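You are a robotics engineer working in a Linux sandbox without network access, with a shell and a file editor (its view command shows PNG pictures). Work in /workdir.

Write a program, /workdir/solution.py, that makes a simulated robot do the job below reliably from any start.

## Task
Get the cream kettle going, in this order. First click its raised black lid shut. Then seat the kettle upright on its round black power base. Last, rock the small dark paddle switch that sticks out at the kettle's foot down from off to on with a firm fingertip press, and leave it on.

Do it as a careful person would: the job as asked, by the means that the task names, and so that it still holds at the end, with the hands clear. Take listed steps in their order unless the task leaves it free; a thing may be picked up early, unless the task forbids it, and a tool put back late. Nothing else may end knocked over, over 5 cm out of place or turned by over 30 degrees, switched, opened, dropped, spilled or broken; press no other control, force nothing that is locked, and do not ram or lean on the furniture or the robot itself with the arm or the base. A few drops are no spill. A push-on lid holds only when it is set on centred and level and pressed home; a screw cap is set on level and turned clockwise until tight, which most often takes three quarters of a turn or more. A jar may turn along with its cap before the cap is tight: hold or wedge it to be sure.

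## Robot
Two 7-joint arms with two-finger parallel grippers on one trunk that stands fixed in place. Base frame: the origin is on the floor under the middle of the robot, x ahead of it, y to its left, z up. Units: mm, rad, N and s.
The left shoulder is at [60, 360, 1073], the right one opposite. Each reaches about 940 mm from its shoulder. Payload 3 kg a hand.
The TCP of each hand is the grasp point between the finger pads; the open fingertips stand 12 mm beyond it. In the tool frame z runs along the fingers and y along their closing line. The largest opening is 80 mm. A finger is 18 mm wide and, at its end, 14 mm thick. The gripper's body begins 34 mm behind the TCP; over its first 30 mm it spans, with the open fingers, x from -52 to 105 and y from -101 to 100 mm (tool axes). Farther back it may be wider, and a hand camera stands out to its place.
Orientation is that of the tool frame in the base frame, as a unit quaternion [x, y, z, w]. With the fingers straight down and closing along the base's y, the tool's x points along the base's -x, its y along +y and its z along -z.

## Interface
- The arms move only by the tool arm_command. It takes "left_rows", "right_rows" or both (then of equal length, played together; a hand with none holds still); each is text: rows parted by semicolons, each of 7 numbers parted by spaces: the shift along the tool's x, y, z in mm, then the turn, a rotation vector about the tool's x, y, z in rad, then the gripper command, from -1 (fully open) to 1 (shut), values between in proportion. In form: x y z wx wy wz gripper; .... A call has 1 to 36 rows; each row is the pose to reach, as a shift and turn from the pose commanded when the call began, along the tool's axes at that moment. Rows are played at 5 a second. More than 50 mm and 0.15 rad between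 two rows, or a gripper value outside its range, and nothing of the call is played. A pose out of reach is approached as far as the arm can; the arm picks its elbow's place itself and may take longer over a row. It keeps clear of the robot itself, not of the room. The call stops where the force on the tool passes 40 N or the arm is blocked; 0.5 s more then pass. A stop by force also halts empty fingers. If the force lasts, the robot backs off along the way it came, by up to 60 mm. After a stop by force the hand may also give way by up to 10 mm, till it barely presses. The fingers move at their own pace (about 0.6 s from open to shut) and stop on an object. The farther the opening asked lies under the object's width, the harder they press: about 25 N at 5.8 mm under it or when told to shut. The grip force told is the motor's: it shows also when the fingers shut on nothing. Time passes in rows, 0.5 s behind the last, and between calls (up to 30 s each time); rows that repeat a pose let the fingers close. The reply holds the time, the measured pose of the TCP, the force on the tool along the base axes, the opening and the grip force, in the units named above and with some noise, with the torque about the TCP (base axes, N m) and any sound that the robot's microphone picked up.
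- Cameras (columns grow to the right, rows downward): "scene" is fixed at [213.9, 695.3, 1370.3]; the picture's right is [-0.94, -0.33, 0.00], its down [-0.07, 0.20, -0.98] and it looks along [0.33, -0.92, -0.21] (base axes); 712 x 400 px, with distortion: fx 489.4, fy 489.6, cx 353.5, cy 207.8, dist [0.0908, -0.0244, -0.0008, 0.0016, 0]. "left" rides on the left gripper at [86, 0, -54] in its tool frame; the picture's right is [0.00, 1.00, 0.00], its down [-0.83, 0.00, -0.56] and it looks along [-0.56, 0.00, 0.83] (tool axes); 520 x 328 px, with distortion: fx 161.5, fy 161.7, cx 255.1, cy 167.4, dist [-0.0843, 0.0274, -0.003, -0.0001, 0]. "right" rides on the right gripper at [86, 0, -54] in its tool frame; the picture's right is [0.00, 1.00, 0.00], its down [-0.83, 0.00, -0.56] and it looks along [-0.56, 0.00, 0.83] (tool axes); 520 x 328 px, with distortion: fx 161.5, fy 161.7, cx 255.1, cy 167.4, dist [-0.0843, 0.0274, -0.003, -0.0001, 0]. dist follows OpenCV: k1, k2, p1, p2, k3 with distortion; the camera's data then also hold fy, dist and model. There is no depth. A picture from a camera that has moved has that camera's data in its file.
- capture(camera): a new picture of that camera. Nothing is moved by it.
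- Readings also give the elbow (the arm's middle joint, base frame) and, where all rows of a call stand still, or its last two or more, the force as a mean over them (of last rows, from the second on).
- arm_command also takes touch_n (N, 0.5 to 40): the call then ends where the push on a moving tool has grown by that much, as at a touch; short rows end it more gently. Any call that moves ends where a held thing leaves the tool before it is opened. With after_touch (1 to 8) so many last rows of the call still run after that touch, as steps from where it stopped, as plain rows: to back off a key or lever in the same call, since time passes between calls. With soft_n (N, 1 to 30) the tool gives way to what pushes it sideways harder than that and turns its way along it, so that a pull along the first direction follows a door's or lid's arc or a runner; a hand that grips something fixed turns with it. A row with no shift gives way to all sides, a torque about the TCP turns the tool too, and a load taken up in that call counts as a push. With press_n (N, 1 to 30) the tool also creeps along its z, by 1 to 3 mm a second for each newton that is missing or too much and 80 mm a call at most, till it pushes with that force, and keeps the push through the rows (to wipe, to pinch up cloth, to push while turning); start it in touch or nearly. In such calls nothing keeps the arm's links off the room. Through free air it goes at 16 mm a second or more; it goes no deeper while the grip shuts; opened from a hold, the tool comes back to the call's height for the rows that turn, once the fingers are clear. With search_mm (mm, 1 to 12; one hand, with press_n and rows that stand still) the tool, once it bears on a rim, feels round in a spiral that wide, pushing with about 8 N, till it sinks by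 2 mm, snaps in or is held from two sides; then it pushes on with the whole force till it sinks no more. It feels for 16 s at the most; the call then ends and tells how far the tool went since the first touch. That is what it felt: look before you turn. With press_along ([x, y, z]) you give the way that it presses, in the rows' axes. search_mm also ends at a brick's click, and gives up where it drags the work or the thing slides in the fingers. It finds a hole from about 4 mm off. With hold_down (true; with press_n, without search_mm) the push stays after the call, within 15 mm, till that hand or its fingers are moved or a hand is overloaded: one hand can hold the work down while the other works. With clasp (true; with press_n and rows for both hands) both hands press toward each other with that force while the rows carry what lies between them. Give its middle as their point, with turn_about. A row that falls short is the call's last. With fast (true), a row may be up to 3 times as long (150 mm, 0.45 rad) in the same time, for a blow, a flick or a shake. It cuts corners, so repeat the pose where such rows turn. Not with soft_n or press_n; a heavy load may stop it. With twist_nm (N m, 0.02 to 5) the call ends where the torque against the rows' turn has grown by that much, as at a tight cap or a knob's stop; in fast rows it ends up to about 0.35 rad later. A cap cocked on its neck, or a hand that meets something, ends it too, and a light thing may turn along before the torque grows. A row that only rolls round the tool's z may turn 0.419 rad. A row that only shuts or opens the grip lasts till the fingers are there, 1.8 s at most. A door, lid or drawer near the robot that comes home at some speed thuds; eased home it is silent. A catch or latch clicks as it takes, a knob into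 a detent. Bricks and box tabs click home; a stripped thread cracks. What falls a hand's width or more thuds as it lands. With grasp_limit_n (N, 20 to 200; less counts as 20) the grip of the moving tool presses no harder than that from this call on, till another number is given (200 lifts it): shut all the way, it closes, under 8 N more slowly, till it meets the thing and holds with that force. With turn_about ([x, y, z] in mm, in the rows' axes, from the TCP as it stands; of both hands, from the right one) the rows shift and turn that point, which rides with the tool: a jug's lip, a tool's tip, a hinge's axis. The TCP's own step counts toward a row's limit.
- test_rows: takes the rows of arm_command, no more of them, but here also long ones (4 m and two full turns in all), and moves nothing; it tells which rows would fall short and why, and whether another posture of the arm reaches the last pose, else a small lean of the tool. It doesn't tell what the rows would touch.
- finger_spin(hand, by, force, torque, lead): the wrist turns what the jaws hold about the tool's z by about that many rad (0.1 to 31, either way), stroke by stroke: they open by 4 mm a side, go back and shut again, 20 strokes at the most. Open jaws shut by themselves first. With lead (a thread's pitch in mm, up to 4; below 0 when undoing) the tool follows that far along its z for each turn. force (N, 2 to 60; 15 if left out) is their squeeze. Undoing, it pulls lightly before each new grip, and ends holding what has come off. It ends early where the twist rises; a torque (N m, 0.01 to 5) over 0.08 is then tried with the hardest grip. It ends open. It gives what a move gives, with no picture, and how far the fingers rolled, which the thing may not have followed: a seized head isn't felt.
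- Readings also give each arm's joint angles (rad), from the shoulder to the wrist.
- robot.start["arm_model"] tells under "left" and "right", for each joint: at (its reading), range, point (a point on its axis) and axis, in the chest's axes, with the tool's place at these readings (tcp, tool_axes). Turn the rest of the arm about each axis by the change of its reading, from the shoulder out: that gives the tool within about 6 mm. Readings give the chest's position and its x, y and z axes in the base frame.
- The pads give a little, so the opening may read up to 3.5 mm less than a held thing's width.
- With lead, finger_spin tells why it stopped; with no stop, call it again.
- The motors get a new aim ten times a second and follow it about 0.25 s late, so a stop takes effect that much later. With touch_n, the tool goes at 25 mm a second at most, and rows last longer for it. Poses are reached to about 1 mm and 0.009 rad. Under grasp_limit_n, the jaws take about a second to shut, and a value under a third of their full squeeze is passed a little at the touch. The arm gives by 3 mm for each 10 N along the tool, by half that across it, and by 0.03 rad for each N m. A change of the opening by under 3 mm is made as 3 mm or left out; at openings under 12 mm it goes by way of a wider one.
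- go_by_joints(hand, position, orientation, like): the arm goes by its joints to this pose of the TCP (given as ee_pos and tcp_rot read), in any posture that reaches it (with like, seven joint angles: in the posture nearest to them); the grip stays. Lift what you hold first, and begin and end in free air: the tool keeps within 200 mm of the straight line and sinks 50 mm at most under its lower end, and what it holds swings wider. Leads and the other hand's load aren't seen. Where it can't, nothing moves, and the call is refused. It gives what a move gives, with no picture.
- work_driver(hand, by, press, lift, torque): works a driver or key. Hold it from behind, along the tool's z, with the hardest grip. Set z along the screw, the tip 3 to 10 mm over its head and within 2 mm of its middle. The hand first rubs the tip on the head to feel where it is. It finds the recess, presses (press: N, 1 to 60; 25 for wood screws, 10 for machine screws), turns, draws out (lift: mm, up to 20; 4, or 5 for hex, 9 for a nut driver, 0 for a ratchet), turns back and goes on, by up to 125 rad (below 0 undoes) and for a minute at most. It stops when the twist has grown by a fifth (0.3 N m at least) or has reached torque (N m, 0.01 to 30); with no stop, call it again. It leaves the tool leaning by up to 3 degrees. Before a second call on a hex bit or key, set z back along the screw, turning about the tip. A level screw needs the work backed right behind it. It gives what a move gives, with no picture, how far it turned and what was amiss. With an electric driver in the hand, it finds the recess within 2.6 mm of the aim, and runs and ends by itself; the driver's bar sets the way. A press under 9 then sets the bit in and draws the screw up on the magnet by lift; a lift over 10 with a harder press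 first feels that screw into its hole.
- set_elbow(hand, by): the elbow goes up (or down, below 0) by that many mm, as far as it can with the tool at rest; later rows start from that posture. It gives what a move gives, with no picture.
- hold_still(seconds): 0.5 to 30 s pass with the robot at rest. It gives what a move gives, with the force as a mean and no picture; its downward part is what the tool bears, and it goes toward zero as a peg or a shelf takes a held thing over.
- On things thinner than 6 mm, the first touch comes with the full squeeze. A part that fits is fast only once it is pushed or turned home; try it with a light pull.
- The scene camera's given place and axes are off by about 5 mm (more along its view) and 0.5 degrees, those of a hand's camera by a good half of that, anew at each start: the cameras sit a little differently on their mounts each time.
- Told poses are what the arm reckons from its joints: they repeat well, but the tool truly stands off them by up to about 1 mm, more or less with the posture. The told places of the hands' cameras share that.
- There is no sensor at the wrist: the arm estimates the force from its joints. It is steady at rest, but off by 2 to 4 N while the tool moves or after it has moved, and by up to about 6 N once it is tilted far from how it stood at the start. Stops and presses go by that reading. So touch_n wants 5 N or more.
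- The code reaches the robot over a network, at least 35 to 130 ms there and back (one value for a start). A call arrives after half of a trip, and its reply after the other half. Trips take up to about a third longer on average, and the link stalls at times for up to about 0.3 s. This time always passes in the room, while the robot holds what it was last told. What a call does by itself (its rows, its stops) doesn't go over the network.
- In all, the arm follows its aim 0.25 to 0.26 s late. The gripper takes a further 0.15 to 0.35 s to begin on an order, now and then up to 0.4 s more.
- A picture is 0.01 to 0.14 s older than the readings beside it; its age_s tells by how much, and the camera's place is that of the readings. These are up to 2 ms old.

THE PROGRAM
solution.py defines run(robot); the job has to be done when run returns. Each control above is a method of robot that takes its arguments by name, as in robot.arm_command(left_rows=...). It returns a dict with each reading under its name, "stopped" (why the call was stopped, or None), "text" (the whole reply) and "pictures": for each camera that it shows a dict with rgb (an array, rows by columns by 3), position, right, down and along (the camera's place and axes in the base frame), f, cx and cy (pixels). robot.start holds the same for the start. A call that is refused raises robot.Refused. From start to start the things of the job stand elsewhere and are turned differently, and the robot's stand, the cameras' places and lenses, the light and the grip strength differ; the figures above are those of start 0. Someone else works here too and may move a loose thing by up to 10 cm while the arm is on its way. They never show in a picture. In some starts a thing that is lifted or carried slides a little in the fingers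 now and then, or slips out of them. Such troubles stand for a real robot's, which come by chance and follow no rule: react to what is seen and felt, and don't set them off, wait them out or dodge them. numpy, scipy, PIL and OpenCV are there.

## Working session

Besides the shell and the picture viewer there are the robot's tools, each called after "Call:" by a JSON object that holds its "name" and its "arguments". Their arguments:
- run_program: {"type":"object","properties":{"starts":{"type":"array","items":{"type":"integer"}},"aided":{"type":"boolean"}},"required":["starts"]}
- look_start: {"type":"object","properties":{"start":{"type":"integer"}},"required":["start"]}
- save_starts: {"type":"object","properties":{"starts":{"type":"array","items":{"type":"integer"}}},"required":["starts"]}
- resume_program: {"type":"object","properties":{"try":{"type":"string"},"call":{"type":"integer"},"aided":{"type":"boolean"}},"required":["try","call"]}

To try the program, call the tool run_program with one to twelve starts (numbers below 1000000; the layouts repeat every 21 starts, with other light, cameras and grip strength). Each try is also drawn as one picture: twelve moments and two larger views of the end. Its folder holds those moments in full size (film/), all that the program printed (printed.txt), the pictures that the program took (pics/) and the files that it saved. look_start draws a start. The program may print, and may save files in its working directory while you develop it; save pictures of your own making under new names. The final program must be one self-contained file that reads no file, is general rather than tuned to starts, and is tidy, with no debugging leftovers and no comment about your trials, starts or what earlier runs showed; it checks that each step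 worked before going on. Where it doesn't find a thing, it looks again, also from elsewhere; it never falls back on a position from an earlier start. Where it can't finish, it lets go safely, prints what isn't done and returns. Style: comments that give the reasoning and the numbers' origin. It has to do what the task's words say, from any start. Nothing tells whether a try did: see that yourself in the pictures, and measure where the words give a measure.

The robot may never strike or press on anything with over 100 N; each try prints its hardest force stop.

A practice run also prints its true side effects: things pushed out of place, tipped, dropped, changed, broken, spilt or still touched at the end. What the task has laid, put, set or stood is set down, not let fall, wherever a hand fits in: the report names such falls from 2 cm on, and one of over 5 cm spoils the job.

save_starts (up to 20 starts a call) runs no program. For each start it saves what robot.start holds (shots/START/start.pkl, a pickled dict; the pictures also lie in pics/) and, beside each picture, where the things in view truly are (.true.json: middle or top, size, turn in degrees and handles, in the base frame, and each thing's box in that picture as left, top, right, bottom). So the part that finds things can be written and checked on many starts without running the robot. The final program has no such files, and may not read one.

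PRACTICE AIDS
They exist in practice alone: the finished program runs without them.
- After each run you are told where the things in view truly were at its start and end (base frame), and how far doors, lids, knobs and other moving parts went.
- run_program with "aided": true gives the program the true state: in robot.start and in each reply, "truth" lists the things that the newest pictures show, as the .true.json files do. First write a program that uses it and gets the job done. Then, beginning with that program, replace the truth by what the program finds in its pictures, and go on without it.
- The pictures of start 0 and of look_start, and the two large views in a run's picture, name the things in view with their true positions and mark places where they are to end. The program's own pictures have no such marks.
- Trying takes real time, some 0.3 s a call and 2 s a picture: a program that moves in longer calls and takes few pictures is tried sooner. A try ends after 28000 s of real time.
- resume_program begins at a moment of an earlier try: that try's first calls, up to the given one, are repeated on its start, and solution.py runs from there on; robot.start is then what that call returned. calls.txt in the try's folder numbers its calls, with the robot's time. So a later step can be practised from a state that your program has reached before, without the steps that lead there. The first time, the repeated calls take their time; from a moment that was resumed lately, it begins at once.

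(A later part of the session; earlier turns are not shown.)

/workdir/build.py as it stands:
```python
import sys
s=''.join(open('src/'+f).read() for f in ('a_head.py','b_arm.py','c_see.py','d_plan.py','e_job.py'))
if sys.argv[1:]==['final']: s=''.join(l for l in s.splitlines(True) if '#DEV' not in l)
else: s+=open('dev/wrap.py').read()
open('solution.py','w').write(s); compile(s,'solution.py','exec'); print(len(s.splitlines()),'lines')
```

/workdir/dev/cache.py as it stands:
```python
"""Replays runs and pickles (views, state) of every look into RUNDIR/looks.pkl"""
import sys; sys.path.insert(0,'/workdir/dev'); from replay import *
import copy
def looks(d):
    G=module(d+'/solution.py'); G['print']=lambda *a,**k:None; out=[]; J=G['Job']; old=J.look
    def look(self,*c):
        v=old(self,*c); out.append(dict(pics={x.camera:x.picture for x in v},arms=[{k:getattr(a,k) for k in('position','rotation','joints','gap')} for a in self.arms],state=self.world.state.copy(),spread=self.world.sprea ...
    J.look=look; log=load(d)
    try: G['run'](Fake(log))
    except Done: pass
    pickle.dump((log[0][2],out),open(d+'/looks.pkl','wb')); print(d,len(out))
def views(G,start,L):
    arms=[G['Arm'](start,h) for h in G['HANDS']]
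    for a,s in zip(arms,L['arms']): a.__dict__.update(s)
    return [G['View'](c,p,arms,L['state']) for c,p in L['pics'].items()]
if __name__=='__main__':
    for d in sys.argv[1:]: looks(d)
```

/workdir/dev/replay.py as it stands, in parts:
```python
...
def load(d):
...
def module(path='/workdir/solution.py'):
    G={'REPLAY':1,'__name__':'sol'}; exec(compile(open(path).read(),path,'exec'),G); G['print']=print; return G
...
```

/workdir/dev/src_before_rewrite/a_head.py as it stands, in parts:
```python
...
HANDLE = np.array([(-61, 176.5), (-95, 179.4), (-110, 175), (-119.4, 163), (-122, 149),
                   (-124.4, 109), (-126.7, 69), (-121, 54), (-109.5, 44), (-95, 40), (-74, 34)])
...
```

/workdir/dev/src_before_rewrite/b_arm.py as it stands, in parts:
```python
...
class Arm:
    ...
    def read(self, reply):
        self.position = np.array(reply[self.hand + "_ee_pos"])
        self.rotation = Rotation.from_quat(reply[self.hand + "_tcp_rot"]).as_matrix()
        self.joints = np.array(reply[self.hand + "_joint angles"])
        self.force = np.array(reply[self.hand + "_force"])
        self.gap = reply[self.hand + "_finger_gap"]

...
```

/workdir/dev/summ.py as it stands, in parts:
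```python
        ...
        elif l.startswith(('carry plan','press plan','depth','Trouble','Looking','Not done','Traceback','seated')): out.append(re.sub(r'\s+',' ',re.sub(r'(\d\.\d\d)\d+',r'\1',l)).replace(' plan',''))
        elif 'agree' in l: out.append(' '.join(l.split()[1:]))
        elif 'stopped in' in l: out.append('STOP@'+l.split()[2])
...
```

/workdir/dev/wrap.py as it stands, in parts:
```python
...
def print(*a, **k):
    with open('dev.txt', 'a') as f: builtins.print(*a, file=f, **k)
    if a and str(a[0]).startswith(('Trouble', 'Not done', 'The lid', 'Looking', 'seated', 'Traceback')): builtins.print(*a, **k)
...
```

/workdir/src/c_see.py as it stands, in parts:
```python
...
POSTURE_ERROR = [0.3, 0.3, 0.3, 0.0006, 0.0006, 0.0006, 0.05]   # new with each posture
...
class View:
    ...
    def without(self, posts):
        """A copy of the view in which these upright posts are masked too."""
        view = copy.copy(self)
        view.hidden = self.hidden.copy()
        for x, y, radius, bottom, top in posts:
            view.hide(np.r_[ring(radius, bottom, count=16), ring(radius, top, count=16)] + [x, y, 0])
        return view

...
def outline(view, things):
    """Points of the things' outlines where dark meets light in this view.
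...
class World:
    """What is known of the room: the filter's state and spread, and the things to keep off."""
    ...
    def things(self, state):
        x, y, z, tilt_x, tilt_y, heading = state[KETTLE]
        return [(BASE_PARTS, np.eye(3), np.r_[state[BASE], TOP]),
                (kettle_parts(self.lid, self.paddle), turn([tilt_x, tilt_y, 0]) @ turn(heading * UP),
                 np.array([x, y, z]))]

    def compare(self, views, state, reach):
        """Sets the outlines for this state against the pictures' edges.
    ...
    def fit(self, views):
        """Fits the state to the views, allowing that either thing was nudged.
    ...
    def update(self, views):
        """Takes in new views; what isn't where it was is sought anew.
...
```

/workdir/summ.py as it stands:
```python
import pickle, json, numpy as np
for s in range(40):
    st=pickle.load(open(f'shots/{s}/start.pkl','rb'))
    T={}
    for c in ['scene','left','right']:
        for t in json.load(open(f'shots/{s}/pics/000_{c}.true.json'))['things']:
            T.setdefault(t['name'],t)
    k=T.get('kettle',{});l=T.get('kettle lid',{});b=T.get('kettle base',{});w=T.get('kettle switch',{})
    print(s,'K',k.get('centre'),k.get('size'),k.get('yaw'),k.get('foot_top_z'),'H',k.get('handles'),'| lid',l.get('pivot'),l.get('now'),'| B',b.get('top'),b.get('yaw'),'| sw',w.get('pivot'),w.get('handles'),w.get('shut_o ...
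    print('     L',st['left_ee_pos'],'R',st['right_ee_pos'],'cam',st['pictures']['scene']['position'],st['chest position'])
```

```bash
cd /workdir; export OMP_NUM_THREADS=1; sed -i 's/(loose - state)) < 0.8) \& (clear > 0.3)/(loose - state)) < 1) \& (clear > 0.3)/' src/c_see.py; python3 build.py; (python3 dev/t_move.py share runs/012_start10 > /tmp/a.txt &  python3 dev/t_move.py share runs/012_start8 > /tmp/b.txt; wait); cat /tmp/a.txt /tmp/b.txt
```

```text
1291 lines
runs/012_start10
 1 close_in   0.92 0.89 n [339, 75] | 0.92 0.89 err   0   0 | 0.03 0.07 err  56  60 |
 2 close_in   0.90 0.84 n [309, 110] | 0.90 0.85 err   0   0 | 0.05 0.07 err  61  60 |
 3 survey     0.97 0.85 n [215, 163] | 0.97 0.85 err   0   0 | 0.05 0.10 err  60  38 |
 4 close_in   0.95 0.86 n [240, 93] | 0.95 0.86 err   0   0 | 0.13 0.14 err  59  36 |
 5 close_in   0.90 0.88 n [373, 81] | 0.90 0.88 err   0   0 | 0.06 0.08 err  54  48 |
 6 close_in   0.81 0.87 n [325, 75] | 0.28 0.87 err  10   0 | 0.04 0.14 err  56  38 |
 7 carry      0.85 0.87 n [284, 75] | 0.48 0.87 err   1   0 | 0.05 0.10 err  52  60 |
 8 carry      0.87 0.95 n [278, 42] | 0.44 0.95 err   1   0 | 0.05 0.10 err  56  66 |
 9 carry      0.88 0.92 n [239, 52] | 0.15 0.14 err  14  17 | 0.04 0.03 err  64  55 |
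10 carry      0.89 0.98 n [236, 52] | 0.36 0.96 err   6   0 | 0.07 0.07 err  46  60 |
11 seat_kettl 0.94 0.94 n [298, 93] | 0.38 0.38 err   1   0 | 0.03 0.03 err  58  49 |
12 switch_on  0.97 0.97 n [240, 90] | 0.97 0.97 err   0   1 | 0.09 0.10 err  56  45 |
13 switch_on  0.96 0.96 n [290, 102] | 0.95 0.95 err   0   2 | 0.08 0.04 err  44  60 |
14 switch_on  0.94 0.94 n [322, 104] | 0.92 0.31 err   0   8 | 0.15 0.00 err  40  60 |
15 close_in   0.90 0.90 n [162, 103] | 0.10 0.96 err  25   0 | 0.08  -   err  52  60 |
16 switch_on  0.87 0.87 n [193, 90] | 0.09 0.88 err  23   0 | 0.11 0.09 err  48  60 |
runs/012_start8
 1 close_in   0.96 0.99 n [270, 82] | 0.95 0.99 err   0   0 | 0.11 0.09 err  44  60 |
 2 close_in   0.88 0.99 n [250, 104] | 0.88 0.99 err   0   0 | 0.10 0.12 err  61  35 |
 3 survey     0.95 0.99 n [160, 141] | 0.96 0.99 err   0   0 | 0.07 0.11 err  60  39 |
 4 close_in   0.93 0.99 n [194, 82] | 0.93 0.99 err   0   0 | 0.15 0.10 err  52  60 |
 5 close_in   0.90 0.98 n [314, 58] | 0.90 0.98 err   0   0 | 0.04 0.05 err  60  60 |
 6 close_in   0.81 0.98 n [284, 58] | 0.62 0.98 err   1   0 | 0.11 0.07 err  57  60 |
 7 carry      0.81 0.98 n [240, 58] | 0.42 0.98 err   2   0 | 0.06 0.14 err  53  60 |
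 8 carry      0.85 0.98 n [238, 47] | 0.60 0.98 err   2   1 | 0.07 0.18 err  57  44 |
 9 carry      0.88 0.98 n [214, 43] | 0.17 0.85 err  11   1 | 0.05 0.11 err  56  51 |
10 carry      0.85 0.98 n [219, 45] | 0.48 0.97 err   2   1 | 0.07 0.06 err  42  60 |
11 seat_kettl 0.94 0.94 n [281, 83] | 0.64 0.64 err   0   0 | 0.09 0.06 err  58  60 |
12 switch_on  0.97 0.97 n [217, 80] | 0.98 0.98 err   0   3 | 0.13 0.05 err  51  60 |
13 switch_on  0.93 0.93 n [302, 93] | 0.37 0.41 err   6  14 | 0.05 0.04 err  48  60 |
14 close_in   0.89 0.89 n [124, 98] | 0.79 0.23 err   1   9 | 0.06 0.12 err  50  60 |
15 switch_on  0.90 0.90 n [159, 93] | 0.25 0.31 err  13  37 | 0.10  -   err  49  60 |
```

Call:
{"name": "run_program", "arguments": {"starts": [0,2,17,19]}}

```text
start 0: the program ran to its end; ended at 117 s after 69 calls; force stops 0; side effects: none; picture: runs/013_start0/film.png
truly, at the start (base frame, mm): kettle lid middle [527.0, -71.0, 1176.0], turned to 81.8 degrees (shut 0.0, open 82.0); kettle middle [549.0, -70.0, 1018.0], turned -180.0 degrees; kettle base top [833.0, -154.0, 937.0], turned -7.0 degrees; kettle switch middle [525.0, 27.0, 942.0], turned to 0.0 degrees (shut 0.0, open 14.0); fridge door middle [441.0, -669.0, 1262.0], turned to 0.0 degrees (shut 0.0, open 112.0)
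truly, at the end (base frame, mm): kettle lid middle [834.0, -155.0, 1135.0], turned to -0.0 degrees (shut 0.0, open 82.0); kettle middle [806.0, -158.0, 1034.0], turned -173.0 degrees; kettle switch middle [770.0, -66.0, 949.0], turned to 14.0 degrees (shut 0.0, open 14.0); kettle base middle [833.0, -154.0, 931.0], turned -167.0 degrees; tea mug middle [596.0, 183.0, 964.0], turned -105.0 degrees; kettle base plug middle [1083.0, -130.0, 1060.0], turned -90.0 degrees; blender jug middle [800.0, 375.0, 1173.0], turned -90.0 degrees; blender lid middle [800.0, 400.0, 1282.0], turned -90.0 degrees; fridge door middle [441.0, -669.0, 1262.0], turned to 0.0 degrees (shut 0.0, open 112.0); kettle base cord middle [965.0, -187.0, 940.0]
truly, parts that move: kettle lid turns from 0 (shut) to 82 (open) degrees: 81.8 at the start, -0 to 81.8 on the way, -0 at the end; kettle switch turns from 0 (shut) to 14 (open) degrees: 0 at the start, 0 to 14 on the way, 14 at the end; fridge door turns from 0 (shut) to 112 (open) degrees: 0 at the start, 0 to 0 on the way, 0 at the end; candle drawer slides from 0 (shut) to 457 (open) mm: 0 at the start, 0 to 0 on the way, 0 at the end
seated? [ 3.6 -0.1  0.1] 0.31668433541111235
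The lid is shut, the kettle seated and switched on.

start 2: the program ran to its end; ended at 123 s after 71 calls; force stops 0; side effects: none; picture: runs/013_start2/film.png
truly, at the start (base frame, mm): kettle lid middle [577.0, -20.0, 1176.0], turned to 81.8 degrees (shut 0.0, open 82.0); kettle middle [599.0, -20.0, 1018.0], turned -180.0 degrees; kettle base top [937.0, 58.0, 937.0], turned 90.0 degrees; kettle switch middle [574.0, 77.0, 942.0], turned to 0.0 degrees (shut 0.0, open 14.0); fridge door middle [491.0, -619.0, 1262.0], turned to 0.0 degrees (shut 0.0, open 112.0)
truly, at the end (base frame, mm): kettle lid middle [937.0, 58.0, 1135.0], turned to -0.0 degrees (shut 0.0, open 82.0); kettle middle [910.0, 51.0, 1034.0], turned -165.0 degrees; kettle switch middle [862.0, 137.0, 949.0], turned to 14.0 degrees (shut 0.0, open 14.0); blender lid middle [850.0, 450.0, 1282.0], turned -90.0 degrees; blender jug middle [850.0, 425.0, 1173.0], turned -90.0 degrees; tea mug middle [645.0, 234.0, 964.0], turned -105.0 degrees; blender speed dial middle [757.0, 450.0, 1005.0], turned to 0.0 degrees (shut 0.0, open 120.0); kettle base middle [937.0, 58.0, 931.0], turned -70.0 degrees; blender middle [850.0, 450.0, 995.0], turned -90.0 degrees; kitchen window right handle middle [1148.0, 227.0, 1425.0], turned to 0.0 degrees (shut 0.0, open 90.0); fridge door middle [491.0, -619.0, 1262.0], turned to 0.0 degrees (shut 0.0, open 112.0)
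truly, parts that move: kettle lid turns from 0 (shut) to 82 (open) degrees: 81.8 at the start, -0 to 81.8 on the way, -0 at the end; kettle switch turns from 0 (shut) to 14 (open) degrees: 0 at the start, 0 to 14 on the way, 14 at the end; fridge door turns from 0 (shut) to 112 (open) degrees: 0 at the start, 0 to 0 on the way, 0 at the end; candle drawer slides from 0 (shut) to 457 (open) mm: 0 at the start, 0 to 0 on the way, 0 at the end; blender speed dial turns from 0 (shut) to 120 (open) degrees: 0 at the start, 0 to 0 on the way, 0 at the end; kitchen window right handle turns from 0 (shut) to 90 (open) degrees: 0 at the start, 0 to 0 on the way, 0 at the end
seated? [2.8 0.3 0.4] 0.4105468560461941
The lid is shut, the kettle seated and switched on.

start 17: the program ran to its end; ended at 117 s after 69 calls; force stops 0; side effects: none; picture: runs/013_start17/film.png
truly, at the start (base frame, mm): kettle lid middle [577.0, -71.0, 1176.0], turned to 81.8 degrees (shut 0.0, open 82.0); kettle middle [599.0, -70.0, 1018.0], turned -180.0 degrees; kettle base top [866.0, -87.0, 937.0], turned 1.0 degrees; kettle switch middle [575.0, 27.0, 942.0], turned to 0.0 degrees (shut 0.0, open 14.0)
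truly, at the end (base frame, mm): kettle lid middle [866.0, -87.0, 1135.0], turned to -0.0 degrees (shut 0.0, open 82.0); kettle middle [839.0, -90.0, 1034.0], turned -173.0 degrees; kettle switch middle [803.0, 2.0, 949.0], turned to 14.0 degrees (shut 0.0, open 14.0); blender lid middle [850.0, 400.0, 1282.0], turned -90.0 degrees; blender jug middle [850.0, 375.0, 1173.0], turned -90.0 degrees; tea mug middle [646.0, 183.0, 964.0], turned -105.0 degrees; kettle base middle [866.0, -87.0, 931.0], turned -159.0 degrees; blender speed dial middle [757.0, 400.0, 1005.0], turned to 0.0 degrees (shut 0.0, open 120.0); kitchen window right handle middle [1148.0, 177.0, 1425.0], turned to 0.0 degrees (shut 0.0, open 90.0); blender middle [850.0, 400.0, 995.0], turned -90.0 degrees; fridge door middle [491.0, -669.0, 1262.0], turned to 0.0 degrees (shut 0.0, open 112.0); kettle base plug middle [1133.0, -130.0, 1060.0], turned -90.0 degrees
truly, parts that move: kettle lid turns from 0 (shut) to 82 (open) degrees: 81.8 at the start, -0 to 81.8 on the way, -0 at the end; kettle switch turns from 0 (shut) to 14 (open) degrees: 0 at the start, 0 to 14 on the way, 14 at the end; fridge door turns from 0 (shut) to 112 (open) degrees: 0 at the start, 0 to 0 on the way, 0 at the end; candle drawer slides from 0 (shut) to 457 (open) mm: 0 at the start, 0 to 0 on the way, 0 at the end; blender speed dial turns from 0 (shut) to 120 (open) degrees: 0 at the start, 0 to 0 on the way, 0 at the end; kitchen window right handle turns from 0 (shut) to 90 (open) degrees: 0 at the start, 0 to 0 on the way, 0 at the end
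seated? [ 3.8  0.5 -0.2] 0.39894457857179516
The lid is shut, the kettle seated and switched on.

start 19: the program ran to its end; ended at 119 s after 73 calls; force stops 0; side effects: none; picture: runs/013_start19/film.png
truly, at the start (base frame, mm): kettle lid middle [577.0, -121.0, 1176.0], turned to 81.8 degrees (shut 0.0, open 82.0); kettle middle [599.0, -120.0, 1018.0], turned -180.0 degrees; kettle base top [853.0, -155.0, 937.0], turned 93.0 degrees; kettle switch middle [575.0, -23.0, 942.0], turned to 0.0 degrees (shut 0.0, open 14.0)
truly, at the end (base frame, mm): kettle lid middle [853.0, -156.0, 1135.0], turned to -0.0 degrees (shut 0.0, open 82.0); kettle middle [825.0, -155.0, 1034.0], turned 180.0 degrees; kettle switch middle [802.0, -60.0, 949.0], turned to 14.0 degrees (shut 0.0, open 14.0); tea mug middle [646.0, 133.0, 964.0], turned -105.0 degrees; blender lid middle [850.0, 350.0, 1282.0], turned -90.0 degrees; blender jug middle [850.0, 325.0, 1173.0], turned -90.0 degrees; kettle base middle [853.0, -155.0, 931.0], turned -67.0 degrees; blender drive middle [850.0, 350.0, 1066.0], turned to -0.0 degrees (shut 0.0, open 180.0); blender speed dial middle [757.0, 350.0, 1005.0], turned to 0.0 degrees (shut 0.0, open 120.0); kitchen window right handle middle [1148.0, 127.0, 1425.0], turned to 0.0 degrees (shut 0.0, open 90.0); blender middle [850.0, 350.0, 995.0], turned -90.0 degrees; kettle base plug middle [1133.0, -180.0, 1060.0], turned -90.0 degrees
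truly, parts that move: kettle lid turns from 0 (shut) to 82 (open) degrees: 81.8 at the start, -0 to 81.8 on the way, -0 at the end; kettle switch turns from 0 (shut) to 14 (open) degrees: 0 at the start, 0 to 14 on the way, 14 at the end; candle drawer slides from 0 (shut) to 457 (open) mm: 0 at the start, 0 to 0 on the way, 0 at the end; blender drive turns from 0 (shut) to 180 (open) degrees: -0 at the start, -0 to -0 on the way, -0 at the end; blender speed dial turns from 0 (shut) to 120 (open) degrees: 0 at the start, 0 to 0 on the way, 0 at the end; kitchen window right handle turns from 0 (shut) to 90 (open) degrees: 0 at the start, 0 to 0 on the way, 0 at the end
seated? [ 3.6 -0.2 -0. ] 0.3396941641996488
The lid is shut, the kettle seated and switched on.
```

```bash
cd /workdir; python3 - <<'EOF'
import re
s=open('dev/summ.py').read()
s=s.replace("elif 'agree' in l: out.append(' '.join(l.split()[1:]))","elif 'agree' in l or l.startswith('      lamp'): out.append(' '.join(l.split()[1:]))")
open('dev/summ.py','w').write(s)
EOF
python3 dev/summ.py runs/013*; grep -B14 -A8 "^seated" runs/013_start0/dev.txt | cut -c1-170;  grep -B14 -A3 "^seated" runs/012_start5/dev.txt | cut -c1-200
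```

```text
013_start0 minshare 0.83 0.88  mug 72 72 72 72 | STOP@27.2; lid 0 18 20; lid 82 0 34; carry 0.06 left 0.0 7.35; seated? [ 3.6 -0.1 0.1] 0.31; press 0.05 left [-15. 57.5 15. ] 0.0; press 0.00 left [-15. 57.5 15. ] 0.0; STOP@113.3; depth 8.74; [203. 177. 198. -9. 175.]
013_start17 minshare 0.79 0.88  mug -112 -112 -112 -112 | STOP@27.3; lid 0 19 20; lid 82 0 21; carry 0.06 left 0.0 7.59; seated? [ 3.8 0.5 -0.2] 0.39; press 0.05 left [-15. 57.5 15. ] 0.0; press 0.00 left [-15. 57.5 15. ] 0.0; depth 10.82; [202. 141. 170. -0. 140.]
013_start19 minshare 0.78 0.80  mug 76 76 76 76 | STOP@27.2; lid 0 25 25; lid 82 0 18; carry 0.06 left 0.0 -0.06; seated? [ 3.6 -0.2 -0. ] 0.33; press 0.06 left [ 0. 57.5 -15. ] 0.0; press 0.01 left [ 0. 57.5 -15. ] 0.0; look15 moved1 doubt[]; depth 8.91; look17 moved1 doubt[]; [199. 181. 175. -0. 181.]
013_start2 minshare 0.76 0.88  mug 137 79 79 79 | STOP@28.1; lid 0 17 22; lid 82 0 29; carry 0.08 left 0.0 14.92; seated? [2.8 0.3 0.4] 0.41; press 0.11 left [ 0. 57.5 30. ] 0.0; press 0.07 left [ 0. 57.5 30. ] 0.0; depth 9.77; [189. 171. 148. -0. 168.]
  move left 62.5 [ 604.1 -119.7 1104.8] [  3.7   0.  180. ] miss 0.6 F [ -2.8   4.8 -10.2] gap 0.0 None []
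      see ['left', 'scene'] {'kettle': 0.9, 'base': 0.92} [285, 49, 0] []
      est foot [ 704.9 -112.5  954.3] hd 4.2 tilt [-0.1  1.5] base [ 834.8 -154.8]
  move left 66.3 [ 731.7 -168.2 1105. ] [  7.4   0.  180. ] miss 0.8 F [ -3.4   3.8 -10.5] gap 0.0 None []
      see ['left', 'scene'] {'kettle': 0.83, 'base': 0.96} [240, 49, 0] []
      est foot [ 830.7 -155.3  953.9] hd 7.6 tilt [-0.3  1.9] base [ 834.8 -154.7]
  move left 68.5 [ 736.  -167.8 1105.1] [  7.4   0.  180. ] miss 1.0 F [-3.4  5.5 -9.6] gap 0.0 None []
      see ['left', 'scene'] {'kettle': 0.84, 'base': 0.98} [239, 50, 0] []
      est foot [ 834.7 -155.4  954. ] hd 7.6 tilt [-0.4  1.9] base [ 834.8 -154.7]
  move left 71.8 [ 735.7 -167.7 1084. ] [  7.4   0.  180. ] miss 8.0 F [-3.1  3.2  7.9] gap 0.0 None []
  move left 74.7 [ 735.  -167.9 1082.6] [  7.4   0.  180. ] miss 6.7 F [-3.3  5.2  4.1] gap 79.9 None []
  move left 76.3 [ 645.5 -179.7 1076.5] [  7.4   0.  180. ] miss 0.5 F [-3.3  3.   4.5] gap 79.9 None []
      see ['left', 'scene'] {'kettle': 0.92, 'base': 0.92} [287, 92, 0] []
      est foot [ 838.1 -154.7  936.1] hd 7.5 tilt [-0.1  0.3] base [ 834.5 -154.6]
seated? [ 3.6 -0.1  0.1] 0.31668433541111235
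  move left 78.5 [ 645.4 -180.1 1226.4] [  7.4  20.  180. ] miss 0.5 F [-2.3  2.9  2.4] gap 79.9 None []
      see ['left', 'right', 'scene'] {'kettle': 0.97, 'base': 0.97} [235, 92, 0] []
      est foot [ 838.1 -154.8  936. ] hd 7.5 tilt [-0.1  0.3] base [ 834.5 -154.5]
      other mug [604. 200.] 0.75 72 9
      other blender [802. 396.] 0.72 -1 9
press plan 0.05786851432425093 left [-15.   57.5  15. ] 0.0
  move left 91.3 [ 739.1   -9.2 1248.4] [-63.6  55.5  23.7] miss 1.1 F [2.1 1.1 2.4] gap 0.0 None []
  move left 92.2 [ 744.2    0.6 1249.4] [-67.5  57.5  15. ] miss 0.7 F [1.7 0.4 2.5] gap 0.0 None []
  move left 69.5 [ 815.1 -120.3 1105. ] [  7.5   0.  180. ] miss 0.4 0.002 F [  2.2   1.6 -16.6] gap 0.0 None []
      see ['left', 'scene'] {'kettle': 0.79, 'base': None} [214, 41, 0] []
      est foot [ 915.4 -106.5  955.6] hd 6.9 tilt [-0.1  1.4] base [ 918.2 -107.1] | ERR K [1.7 2.  0.3] yaw -0.1 (tilt 1) B [1.2 1.9] sw 0.0 lid -0.0
  move left 71.7 [ 817.6 -121.5 1105. ] [  7.5   0.  180. ] miss 0.4 0.002 F [  1.7  -0.9 -16.1] gap 0.0 None []
      see ['left', 'scene'] {'kettle': 0.78, 'base': None} [218, 41, 0] []
      est foot [ 918.  -107.9  955.7] hd 6.9 tilt [-0.1  1.4] base [ 918.3 -107.1] | ERR K [2.3 1.6 0.4] yaw -0.1 (tilt 1) B [1.3 1.9] sw 0.0 lid -0.0
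  move left 74.1 [ 818.4 -120.3 1104.5] [  7.5   0.  180. ] miss 0.6 0.002 F [  0.7   0.4 -16.7] gap 0.0 None []
      see ['left', 'scene'] {'kettle': 0.78, 'base': None} [216, 42, 0] []
      est foot [ 918.3 -106.9  955.2] hd 6.9 tilt [-0.2  1.4] base [ 918.3 -107.1] | ERR K [ 1.7  1.6 -0.1] yaw -0.1 (tilt 1) B [1.3 1.9] sw 0.0 lid -0.0
  move left 77.7 [ 818.1 -119.9 1083.2] [  7.5   0.  180. ] miss 8.4 0.026 F [-0.4 -0.5  0.2] gap 0.0 None []
  move left 80.6 [ 817.6 -121.1 1081.9] [  7.5   0.  180. ] miss 7.1 0.003 F [ 1.2 -0.2 -2.7] gap 79.9 None []
  move left 82.1 [ 726.5 -131.  1068.8] [  7.5   0.  180. ] miss 7.3 0.002 F [ 1.6  0.6 -3.1] gap 79.9 None []
      see ['left', 'scene'] {'kettle': 0.89, 'base': None} [266, 84, 0] []
      est foot [ 920.1 -106.5  936.3] hd 6.8 tilt [-0.2  0.4] base [ 918.1 -107. ] | ERR K [1.7 2.2 0.5] yaw -0.2 (tilt 0) B [1.1 2. ] sw 0.0 lid -0.0
seated? [2.  0.6 0.3] 0.45731672885408414
  move left 84.2 [ 726.  -132.5 1225.9] [  7.5  20.  180. ] miss 0.2 0.010 F [ 1.8  1.5 -1.9] gap 79.9 None []
      see ['left', 'right', 'scene'] {'kettle': 0.95, 'base': None} [220, 81, 0] []
      est foot [ 920.1 -106.4  936.1] hd 6.9 tilt [-0.2  0.4] base [ 918.1 -107.1] | ERR K [1.7 2.2 0.4] yaw -0.1 (tilt 0) B [1.1 1.9] sw 0.0 lid -0.0
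```

View /workdir/runs/013_start0/film.png

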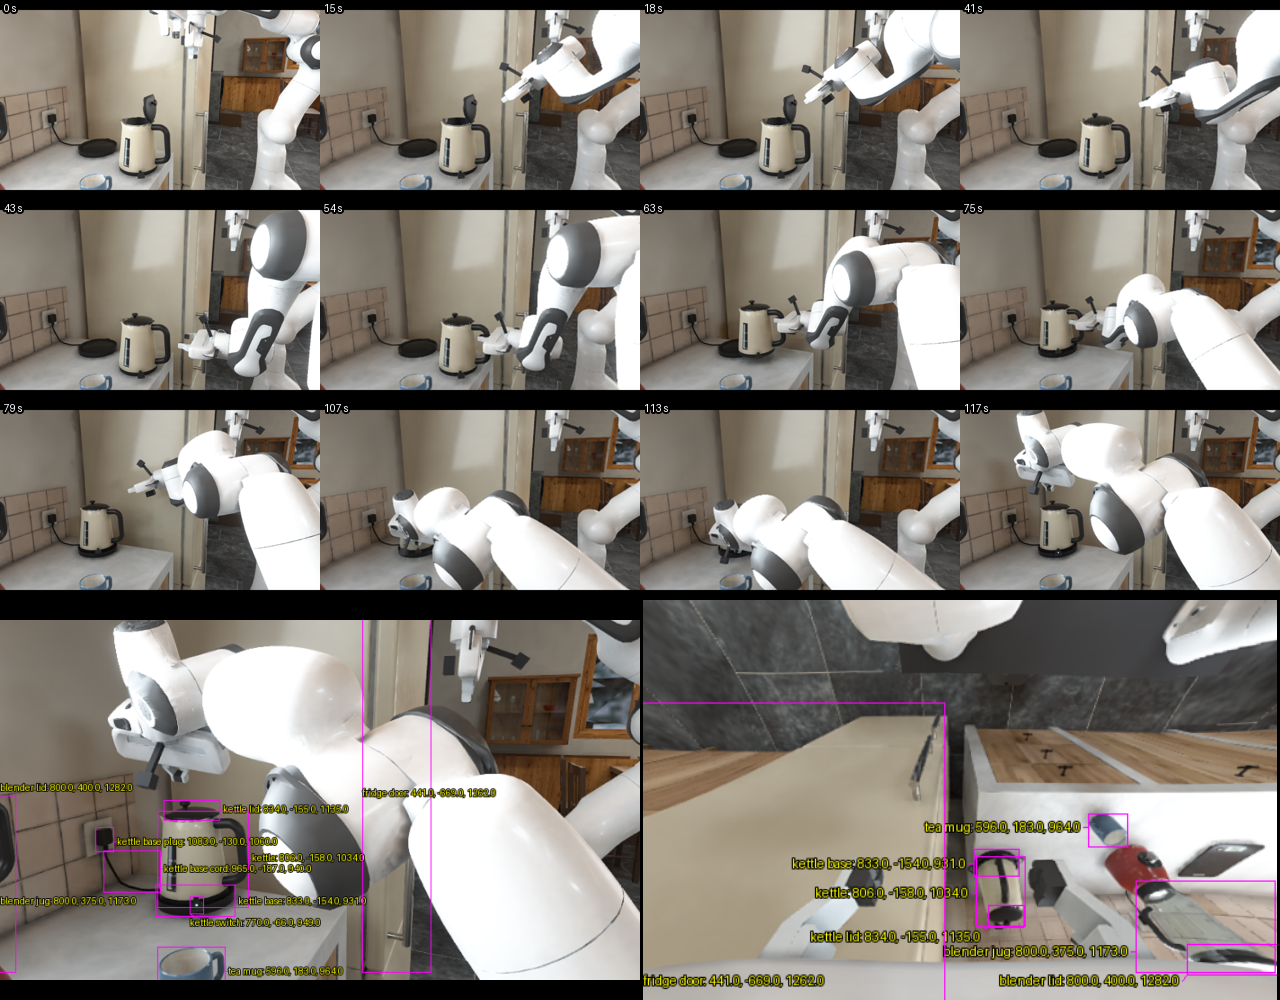

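```bash
cd /workdir; grep -A40 "^seated" runs/013_start19/dev.txt | grep -v other | cut -c1-150; grep -h -B7 "^seated" runs/01[123]*/dev.txt | grep "est foot\|seated" | cut -c1-75 | paste - - - | awk '{print}' | sed 's/  */ /g'
```

```text
seated? [ 3.6 -0.2 -0. ] 0.3396941641996488
  move left 77.4 [ 664.2 -155.2 1225.8] [ -0.1  20.  180. ] miss 0.9 F [-4.7  1.9 -0.2] gap 79.8 None []
      see ['left', 'right', 'scene'] {'kettle': 0.96, 'base': 0.96} [221, 84, 0] []
      est foot [ 858.  -155.5  936. ] hd -0.0 tilt [-0.1  0.3] base [ 854.5 -155.2]
press plan 0.06674593541970628 left [  0.   57.5 -15. ] 0.0
  move left 90.4 [ 754.1  -13.  1247.7] [-54.   53.8   4.5] miss 0.9 F [-4.6 -0.2  0. ] gap 0.0 None []
  move left 92.0 [ 763.9    2.5 1249.5] [-60.   57.5 -15. ] miss 1.0 F [-3.4 -0.6 -1.2] gap 0.0 None []
      see ['left', 'right', 'scene'] {'kettle': 0.95, 'base': 0.95} [266, 90, 0] []
      est foot [ 858.2 -155.6  936. ] hd 0.0 tilt [-0.2  0.3] base [ 854.6 -155. ]
press plan 0.01645504260045786 left [  0.   57.5 -15. ] 0.0
  move left 106.4 [ 798.9  -59.6 1000.2] [-60.   57.5 -15. ] miss 1.0 F [-2.2  1.5 -1.3] gap 0.0 None []
      see ['left', 'scene'] {'kettle': 0.81, 'base': 0.81} [167, 95, 1] []
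      est foot [ 858.1 -156.7  935.9] hd 1.9 tilt [-0.1  0.2] base [ 854.7 -155.1]
  move left 108.2 [ 796.2  -61.9 1000.1] [-58.1  57.5 -15. ] miss 0.6 F [-3.6 -0.8  1. ] gap 0.0 None []
      see ['left', 'scene'] {'kettle': 0.8, 'base': 0.8} [166, 94, 0] []
      est foot [ 858.1 -156.7  935.8] hd 2.2 tilt [-0.1  0.2] base [ 854.8 -155. ]
  move left 109.7 [ 795.3  -62.5 1000.4] [-57.8  57.5 -15. ] miss 0.7 F [-2.4 -0.4 -0.3] gap 0.0 None []
  move left 114.5 [795.1 -62.7 966.4] [-57.8  57.5 -15. ] miss 7.1 F [-4.9  0.8  9.2] gap 0.0 None ['heard: click']
depth 8.914017723787765
  move left 115.4 [ 789.5  -53.4 1036.9] [-57.8  57.5 -15. ] miss 1.1 F [-3.6 -1.2 -1. ] gap 0.0 None []
      see ['left', 'scene'] {'kettle': 0.87, 'base': 0.87} [207, 91, 1] []
      est foot [ 858.9 -155.8  935.7] hd 0.0 tilt [-0.1  0.2] base [ 854.8 -155. ]
  move left 118.2 [ 758.    -2.8 1249.1] [-57.8  57.5 -15. ] miss 1.1 F [-4.9 -1.6  0.5] gap 0.0 None []
      see ['left', 'right', 'scene'] {'kettle': 0.95, 'base': 0.95} [276, 91, 0] []
      est foot [ 858.8 -156.   935.8] hd 0.0 tilt [-0.1  0.1] base [ 854.7 -155. ]
      lamp [199. 181. 175.  -0. 181.]
The lid is shut, the kettle seated and switched on.
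cpu 36.154481092
 est foot [898.6 185.7 953.7] hd 37.4 tilt [-0.9 1.5] base [898.2 185	 est foot [899.3 186.6 935.9] hd 37.6 tilt [-0.3 0.5] base [898.2 185	seated? [ 1.1 0.7 -0.1] 0.5766060123058263
 est foot [887.2 140.8 954.3] hd 29.6 tilt [-0.8 1.5] base [886.7 140	 est foot [888.2 141.1 935.9] hd 30.0 tilt [-0.4 0.5] base [886.7 140	seated? [ 1.6 0.8 -0.1] 0.6782459849429079
 est foot [884.3 167.1 953.8] hd 22.6 tilt [-0.5 1.7] base [883.9 166	 est foot [885.2 166.9 935.9] hd 22.8 tilt [-0.3 0.7] base [883.9 166	seated? [ 1.3 0.1 -0.1] 0.764083416222
 est foot [ 871.5 -181.6 954.5] hd 0.2 tilt [0.3 1.4] base [ 872. -1	 est foot [ 873.5 -182.4 935.7] hd 0.2 tilt [-0.1 0.3] base [ 871.8 	seated? [ 1.6 -1. -0.3] 0.3062078073891554
 est foot [880.2 79.4 954.3] hd 37.5 tilt [-1.1 1.4] base [880.6 79	 est foot [881.6 81.2 935.8] hd 37.9 tilt [-0.1 0.3] base [880.6 79	seated? [ 1. 1.7 -0.2] 0.35930992221316743
 est foot [ 918.3 -106.9 955.2] hd 6.9 tilt [-0.2 1.4] base [ 918.3 	 est foot [ 920.1 -106.5 936.3] hd 6.8 tilt [-0.2 0.4] base [ 918.1 	seated? [2. 0.6 0.3] 0.45731672885408414
 est foot [731.9 655.1 954.7] hd 59.9 tilt [-0.9 0.9] base [731.8 654	 est foot [733.1 656.2 936.3] hd 60.5 tilt [-0.2 0.1] base [731.8 654	seated? [1.3 1.8 0.3] 0.2406189298008093
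 est foot [ 943.9 -114.8 953.6] hd -0.1 tilt [0.3 1.6] base [ 944.6 -	 est foot [ 945.9 -115.1 936.1] hd -0.0 tilt [-0.1 0.3] base [ 944.3	seated? [ 1.5 -0.5 0.1] 0.3246932826967565
 est foot [ 939.3 -166.5 953.6] hd -7.8 tilt [-0.5 1.4] base [ 939.7	 est foot [ 940.1 -165.6 936. ] hd -7.7 tilt [-0.1 0.3] base [ 939.6	seated? [ 0.5 1.1 -0. ] 0.3502571046093862
 est foot [ 834.7 -155.4 954. ] hd 7.6 tilt [-0.4 1.9] base [ 834.8 	 est foot [ 838.1 -154.7 936.1] hd 7.5 tilt [-0.1 0.3] base [ 834.5 	seated? [ 3.6 -0.1 0.1] 0.31668433541111235
 est foot [865.2 -85.6 952.2] hd 7.1 tilt [0. 2.2] base [865.7 -85.6]	 est foot [869.4 -85.1 935.8] hd 7.3 tilt [-0.2 0.3] base [865.6 -85.	seated? [ 3.8 0.5 -0.2] 0.39894457857179516
 est foot [ 854.2 -155.3 953.2] hd -0.0 tilt [0. 1.9] base [ 854.7 -	 est foot [ 858.1 -155.3 936. ] hd 0.0 tilt [-0.1 0.3] base [ 854.5 	seated? [ 3.6 -0.2 -0. ] 0.3396941641996488
 est foot [939.3 57.2 954.9] hd 15.1 tilt [-0.5 1.7] base [939.2 57	 est foot [941.9 57.4 936.4] hd 15.2 tilt [-0.3 0.3] base [939. 57	seated? [2.8 0.3 0.4] 0.4105468560461941
```

```bash
cd /workdir; export OMP_NUM_THREADS=1; (python3 dev/cache.py runs/013_start0 runs/013_start2 & python3 dev/cache.py runs/013_start17 runs/013_start19; wait); cat dev/t_edge.py; sed -i 's/^        self.dbg = .*/        self.dbg = ((names != "base").sum(), (names == "base").sum(), len(moved), *[solve(other)[2] - loose_cost for other in nudges[::-1]])  #DEV/' src/c_see.py; python3 build.py
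```

```text
runs/013_start17 17
runs/013_start19 18
runs/013_start0 17
runs/013_start2 18
import sys; sys.path.insert(0,'/workdir/dev'); from cache import *
G=module(); globals().update({k:v for k,v in G.items() if k not in('__name__','print','run','load')}); G['print']=lambda *a:None
tiles=[]
for a in sys.argv[1:]:
    d,i,cam=a.split(':'); st,LL=pickle.load(open(f'runs/{d}/looks.pkl','rb')); L=LL[int(i)]; w=World(); w.state=L['state']; w.lid=L['lid']; w.paddle=L['paddle']; w.others=L['others']
    v=[v for v in views(G,st,L) if v.camera==cam][0].without(w.posts)
    names,pts,px,n=outline(v,w.things(w.state)); off,clear=v.edges(px,n,2); off=off-v.mount[6]; S=950/v.grey.shape[1]
    im=cv2.resize(v.picture['rgb'],None,fx=S,fy=S,interpolation=cv2.INTER_CUBIC)
    for p,o,c in zip(px,off,clear): cv2.circle(im,tuple(((p+.5)*S-.5).round().astype(int)),2,(0,255,0) if abs(o)<.8 and c>.3 else (255,255,0) if c<=.3 else (255,0,0),-1)
    print(a,L['by'],{k:(int(((abs(off)<.8)&(clear>.3))[names==k].sum()),int((names==k).sum())) for k in map(str,set(names))})
    tiles.append(im[:530])
Image.fromarray(np.vstack([np.hstack(tiles[i:i+2]) for i in range(0,len(tiles),2)])).save('/tmp/m.png')
1291 lines
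```

```bash
cd /workdir; export OMP_NUM_THREADS=1; cat > dev/t_cost.py <<'EOF'
"""the cost of holding kettle/base in place, for each look, starting from the state of the look before"""
import sys; sys.path.insert(0,'/workdir/dev'); from cache import *
G=module(); globals().update({k:v for k,v in G.items() if k not in('__name__','print','run','load')}); G['print']=lambda *a:None
for d in sys.argv[1:]:
    st,LL=pickle.load(open(d+'/looks.pkl','rb')); o=[]
    for i,L in enumerate(LL):
        if i==0 or L['by'] in('carry','seat_kettle'): continue
        P=LL[i-1]; w=World(); w.state=P['state'].copy(); w.spread=P['spread'].copy(); w.lid=L['lid']; w.paddle=L['paddle']; w.others=L['others']; w.lost=set()
        s,_,_=w.fit([v.without(w.posts) for v in views(G,st,L)]); o.append('%d:%.0f/%.0f'%(i,*w.dbg[3:]))
    print(d[5:],*o)
EOF
(python3 dev/t_cost.py runs/012* > /tmp/a.txt & python3 dev/t_cost.py runs/013* > /tmp/b.txt; wait); cat /tmp/a.txt /tmp/b.txt; python3 dev/t_edge.py 013_start19:14:left 013_start19:14:scene 013_start19:16:left 013_start17:14:left
```

```text
012_start10 1:0/0 2:2/0 3:0/0 4:0/0 5:1/0 6:4/0 12:0/1 13:0/0 14:0/0 15:3/2 16:1/0
012_start13 1:0/0 2:1/0 3:0/0 4:0/0 5:1/0 6:3/0 12:1/1 13:0/0 14:1/1 15:0/0
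012_start5 1:0/0 2:1/0 3:0/0 4:1/0 5:3/0 6:4/0 13:0/1 14:1/0 15:3/0 16:1/2
012_start6 1:0/0 2:0/0 3:0/0 4:0/0 5:1/0 6:3/0 13:0/1 14:0/0 15:1/-0 16:1/0 17:3/-0
012_start8 1:1/0 2:0/0 3:0/0 4:1/0 5:4/0 6:8/0 12:1/1 13:4/1 14:2/5 15:7/3
012_start9 1:0/0 2:0/0 3:0/0 4:0/0 5:0/0 6:1/0 7:1/0 13:1/0 14:1/0 15:1/1 16:1/0
013_start0 1:0/0 2:3/0 3:0/0 4:0/0 5:2/0 6:2/0 12:0/1 13:1/0 14:1/0 15:1/1 16:0/0
013_start17 1:0/0 2:0/0 3:0/0 4:1/0 5:1/0 6:4/0 12:0/0 13:0/0 14:5/2 15:1/0 16:0/0
013_start19 1:0/0 2:1/0 3:0/0 4:1/0 5:2/0 6:5/0 12:1/1 13:1/1 14:15/2 15:3/3 16:41/3 17:1/2
013_start2 1:0/0 2:1/0 3:0/0 4:1/0 5:0/0 6:6/0 13:0/1 14:0/1 15:2/0 16:1/0 17:0/0
013_start19:14:left close_in {'base': (72, 75), 'handle': (85, 112), 'paddle': (5, 16), 'body': (31, 33)}
013_start19:14:scene close_in {'base': (21, 21), 'paddle': (0, 1), 'body': (7, 7)}
013_start19:16:left switch_on {'base': (52, 55), 'handle': (84, 121), 'paddle': (22, 24), 'body': (37, 37)}
013_start17:14:left close_in {'base': (69, 73), 'handle': (25, 37), 'paddle': (12, 13), 'body': (35, 35)}
```

View /tmp/m.png

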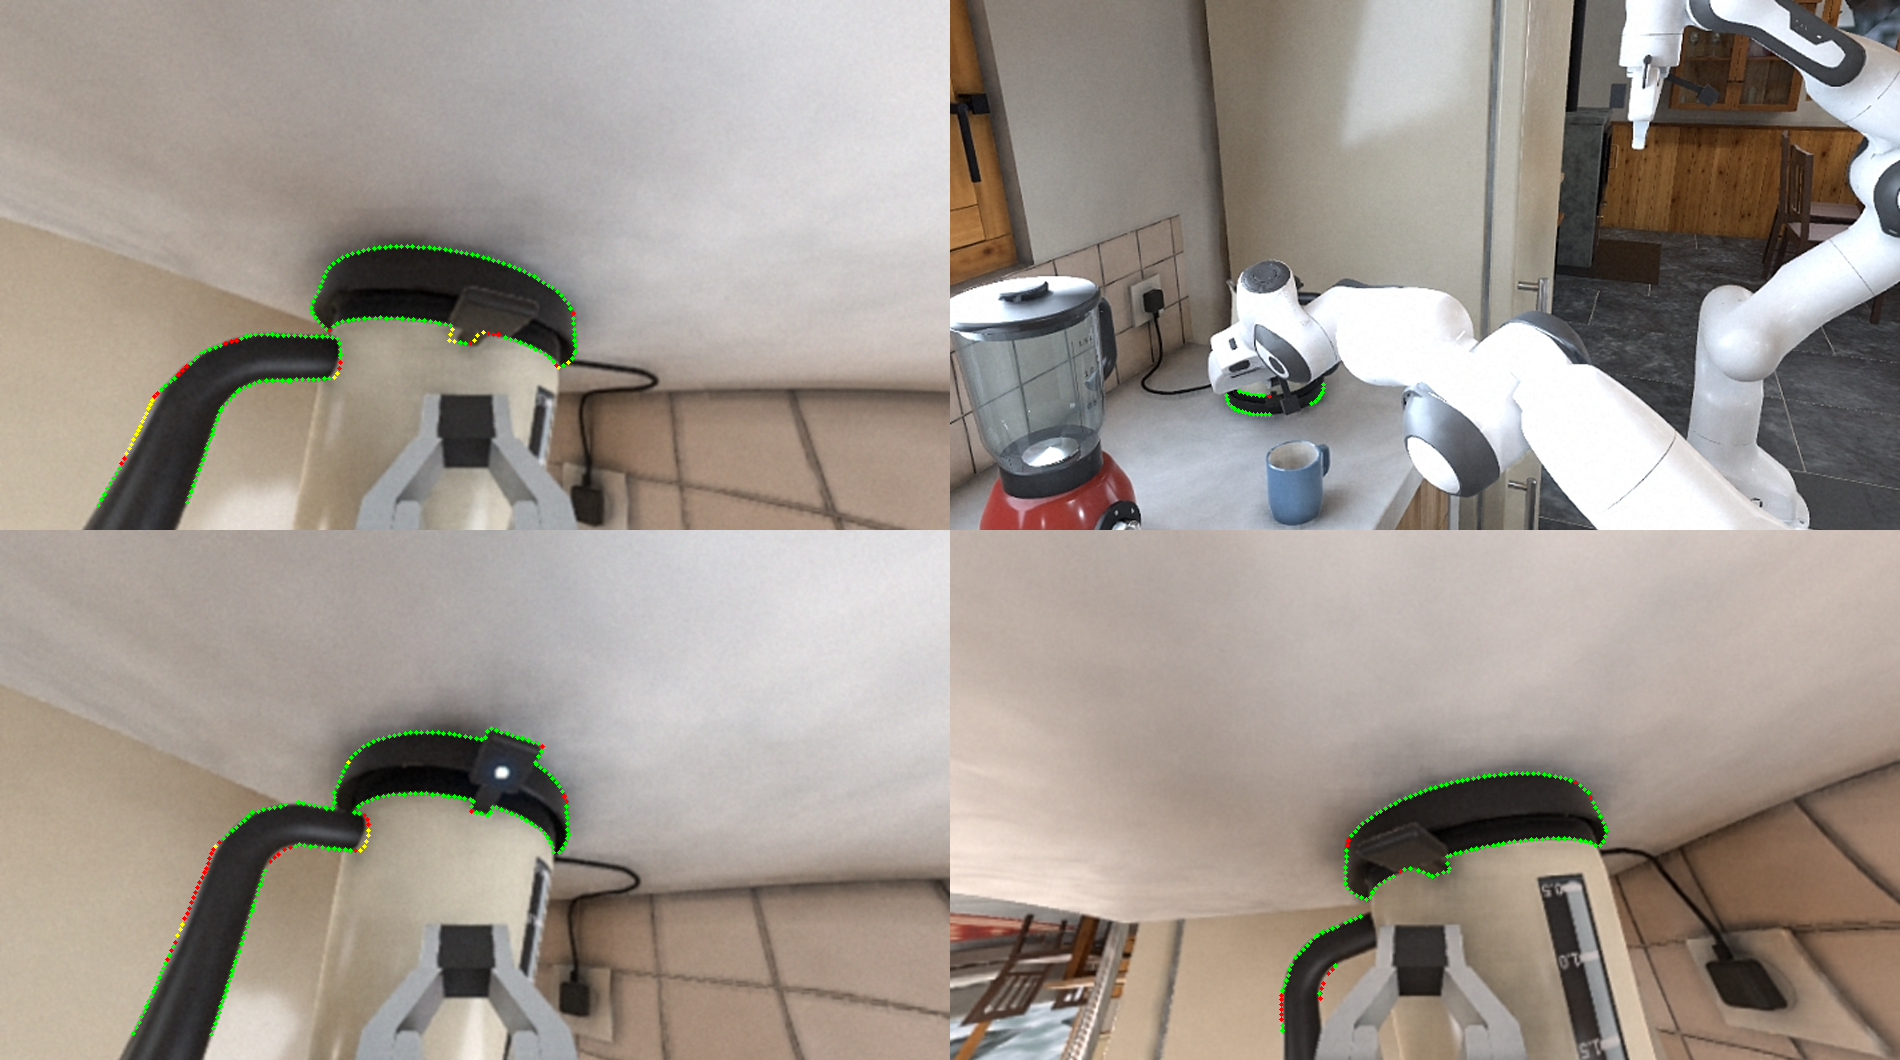

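```bash
cd /workdir; export OMP_NUM_THREADS=1; cat > dev/fit_handle.py <<'EOF'
import sys; sys.path.insert(0,'/workdir/dev'); from cache import *
G=module(); globals().update({k:v for k,v in G.items() if k not in('__name__','print','run','load')}); G['print']=lambda *a:None
np.set_printoptions(precision=2,suppress=True,linewidth=200)
H=HANDLE; n=len(H); sl=np.gradient(H,axis=0); nrm=np.c_[-sl[:,1],sl[:,0]]; nrm/=np.linalg.norm(nrm,axis=1)[:,None]
ss=np.linspace(0,n-1,400); C=np.c_[np.interp(ss,range(n),H[:,0]),np.interp(ss,range(n),H[:,1])]; N=np.c_[np.interp(ss,range(n),nrm[:,0]),np.interp(ss,range(n),nrm[:,1])]; N/=np.linalg.norm(N,axis=1)[:,None]
W=np.stack([np.interp(ss,range(n),e) for e in np.eye(n)],1)
A=np.zeros((3*n+1,)*2); b=np.zeros(3*n+1)
for d in sys.argv[1:]:
    st,LL=pickle.load(open(d+'/looks.pkl','rb'))
    for L in LL[1:]:
        w=World(); w.state=L['state']; w.lid=L['lid']; w.paddle=L['paddle']; w.others=L['others']; V=[v.without(w.posts) for v in views(G,st,L)]
        names,off,clear,S=w.compare(V,w.state,3); pts=np.concatenate([outline(v,w.things(w.state))[1] for v in V])
        loc=(pts-w.foot)@w.rotation; pull=S[:,21:24]@w.rotation; h=(names=='handle')
        k=np.linalg.norm(loc[:,None,[0,2]]-C,axis=2).argmin(1); pn=(pull[:,[0,2]]*N[k]).sum(1); c=((loc[:,[0,2]]-C[k])*N[k]).sum(1)/11.5; s=loc[:,1]/11.5
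        J=np.c_[W[k]*pn[:,None],W[k]*(pn*c)[:,None],W[k]*(pull[:,1]*s)[:,None],pull[:,1]]*h[:,None]
        wt=clear/(1+(off/1.2)**2)
        P=np.linalg.inv(L['spread']+np.diag(np.r_[POSTURE_ERROR,POSTURE_ERROR,np.zeros(7),[1,1,.2,.002,.002,.01],0,0]**2))
        B=J.T@(S*wt[:,None]); D=np.linalg.inv(P+S.T@(S*wt[:,None]))
        A+=J.T@(J*wt[:,None])-B@D@B.T; b+=J.T@(wt*off)-B@D@(S.T@(wt*off))
Cv=np.linalg.inv(A+np.eye(len(A))); x=Cv@b
print('centre',x[:n]); print('r in plane',x[n:2*n]); print('r side',x[2*n:3*n]); print('y',x[-1]); print('sd',np.sqrt(np.diag(Cv))); print((H+nrm*x[:n,None]).round(1).tolist())
EOF
python3 dev/fit_handle.py runs/012* runs/013*
```

```text
centre [ 0.32  0.13  0.28 -0.17 -0.44 -0.1  -0.13 -0.49 -0.04  0.04 -0.25]
r in plane [ 0.12  0.41  0.4   0.09  0.07 -0.42 -0.46 -0.27 -0.16  0.12 -0.27]
r side [-0.07  0.16  0.21  0.23  0.18 -0.4  -1.06 -0.47 -0.05  0.17 -2.78]
y -0.09228943565874283
sd [0.08 0.1  0.16 0.15 0.09 0.07 0.07 0.09 0.09 0.08 0.1  0.09 0.11 0.18 0.17 0.09 0.06 0.07 0.09 0.1  0.09 0.12 0.06 0.03 0.04 0.04 0.05 0.07 0.16 0.16 0.21 0.22 0.24 0.05]
[[-61.0, 176.2], [-95.0, 179.3], [-109.8, 174.8], [-119.6, 163.1], [-122.4, 149.0], [-124.5, 109.0], [-126.8, 69.0], [-121.4, 53.7], [-109.5, 44.0], [-95.0, 40.0], [-74.1, 33.8]]
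```

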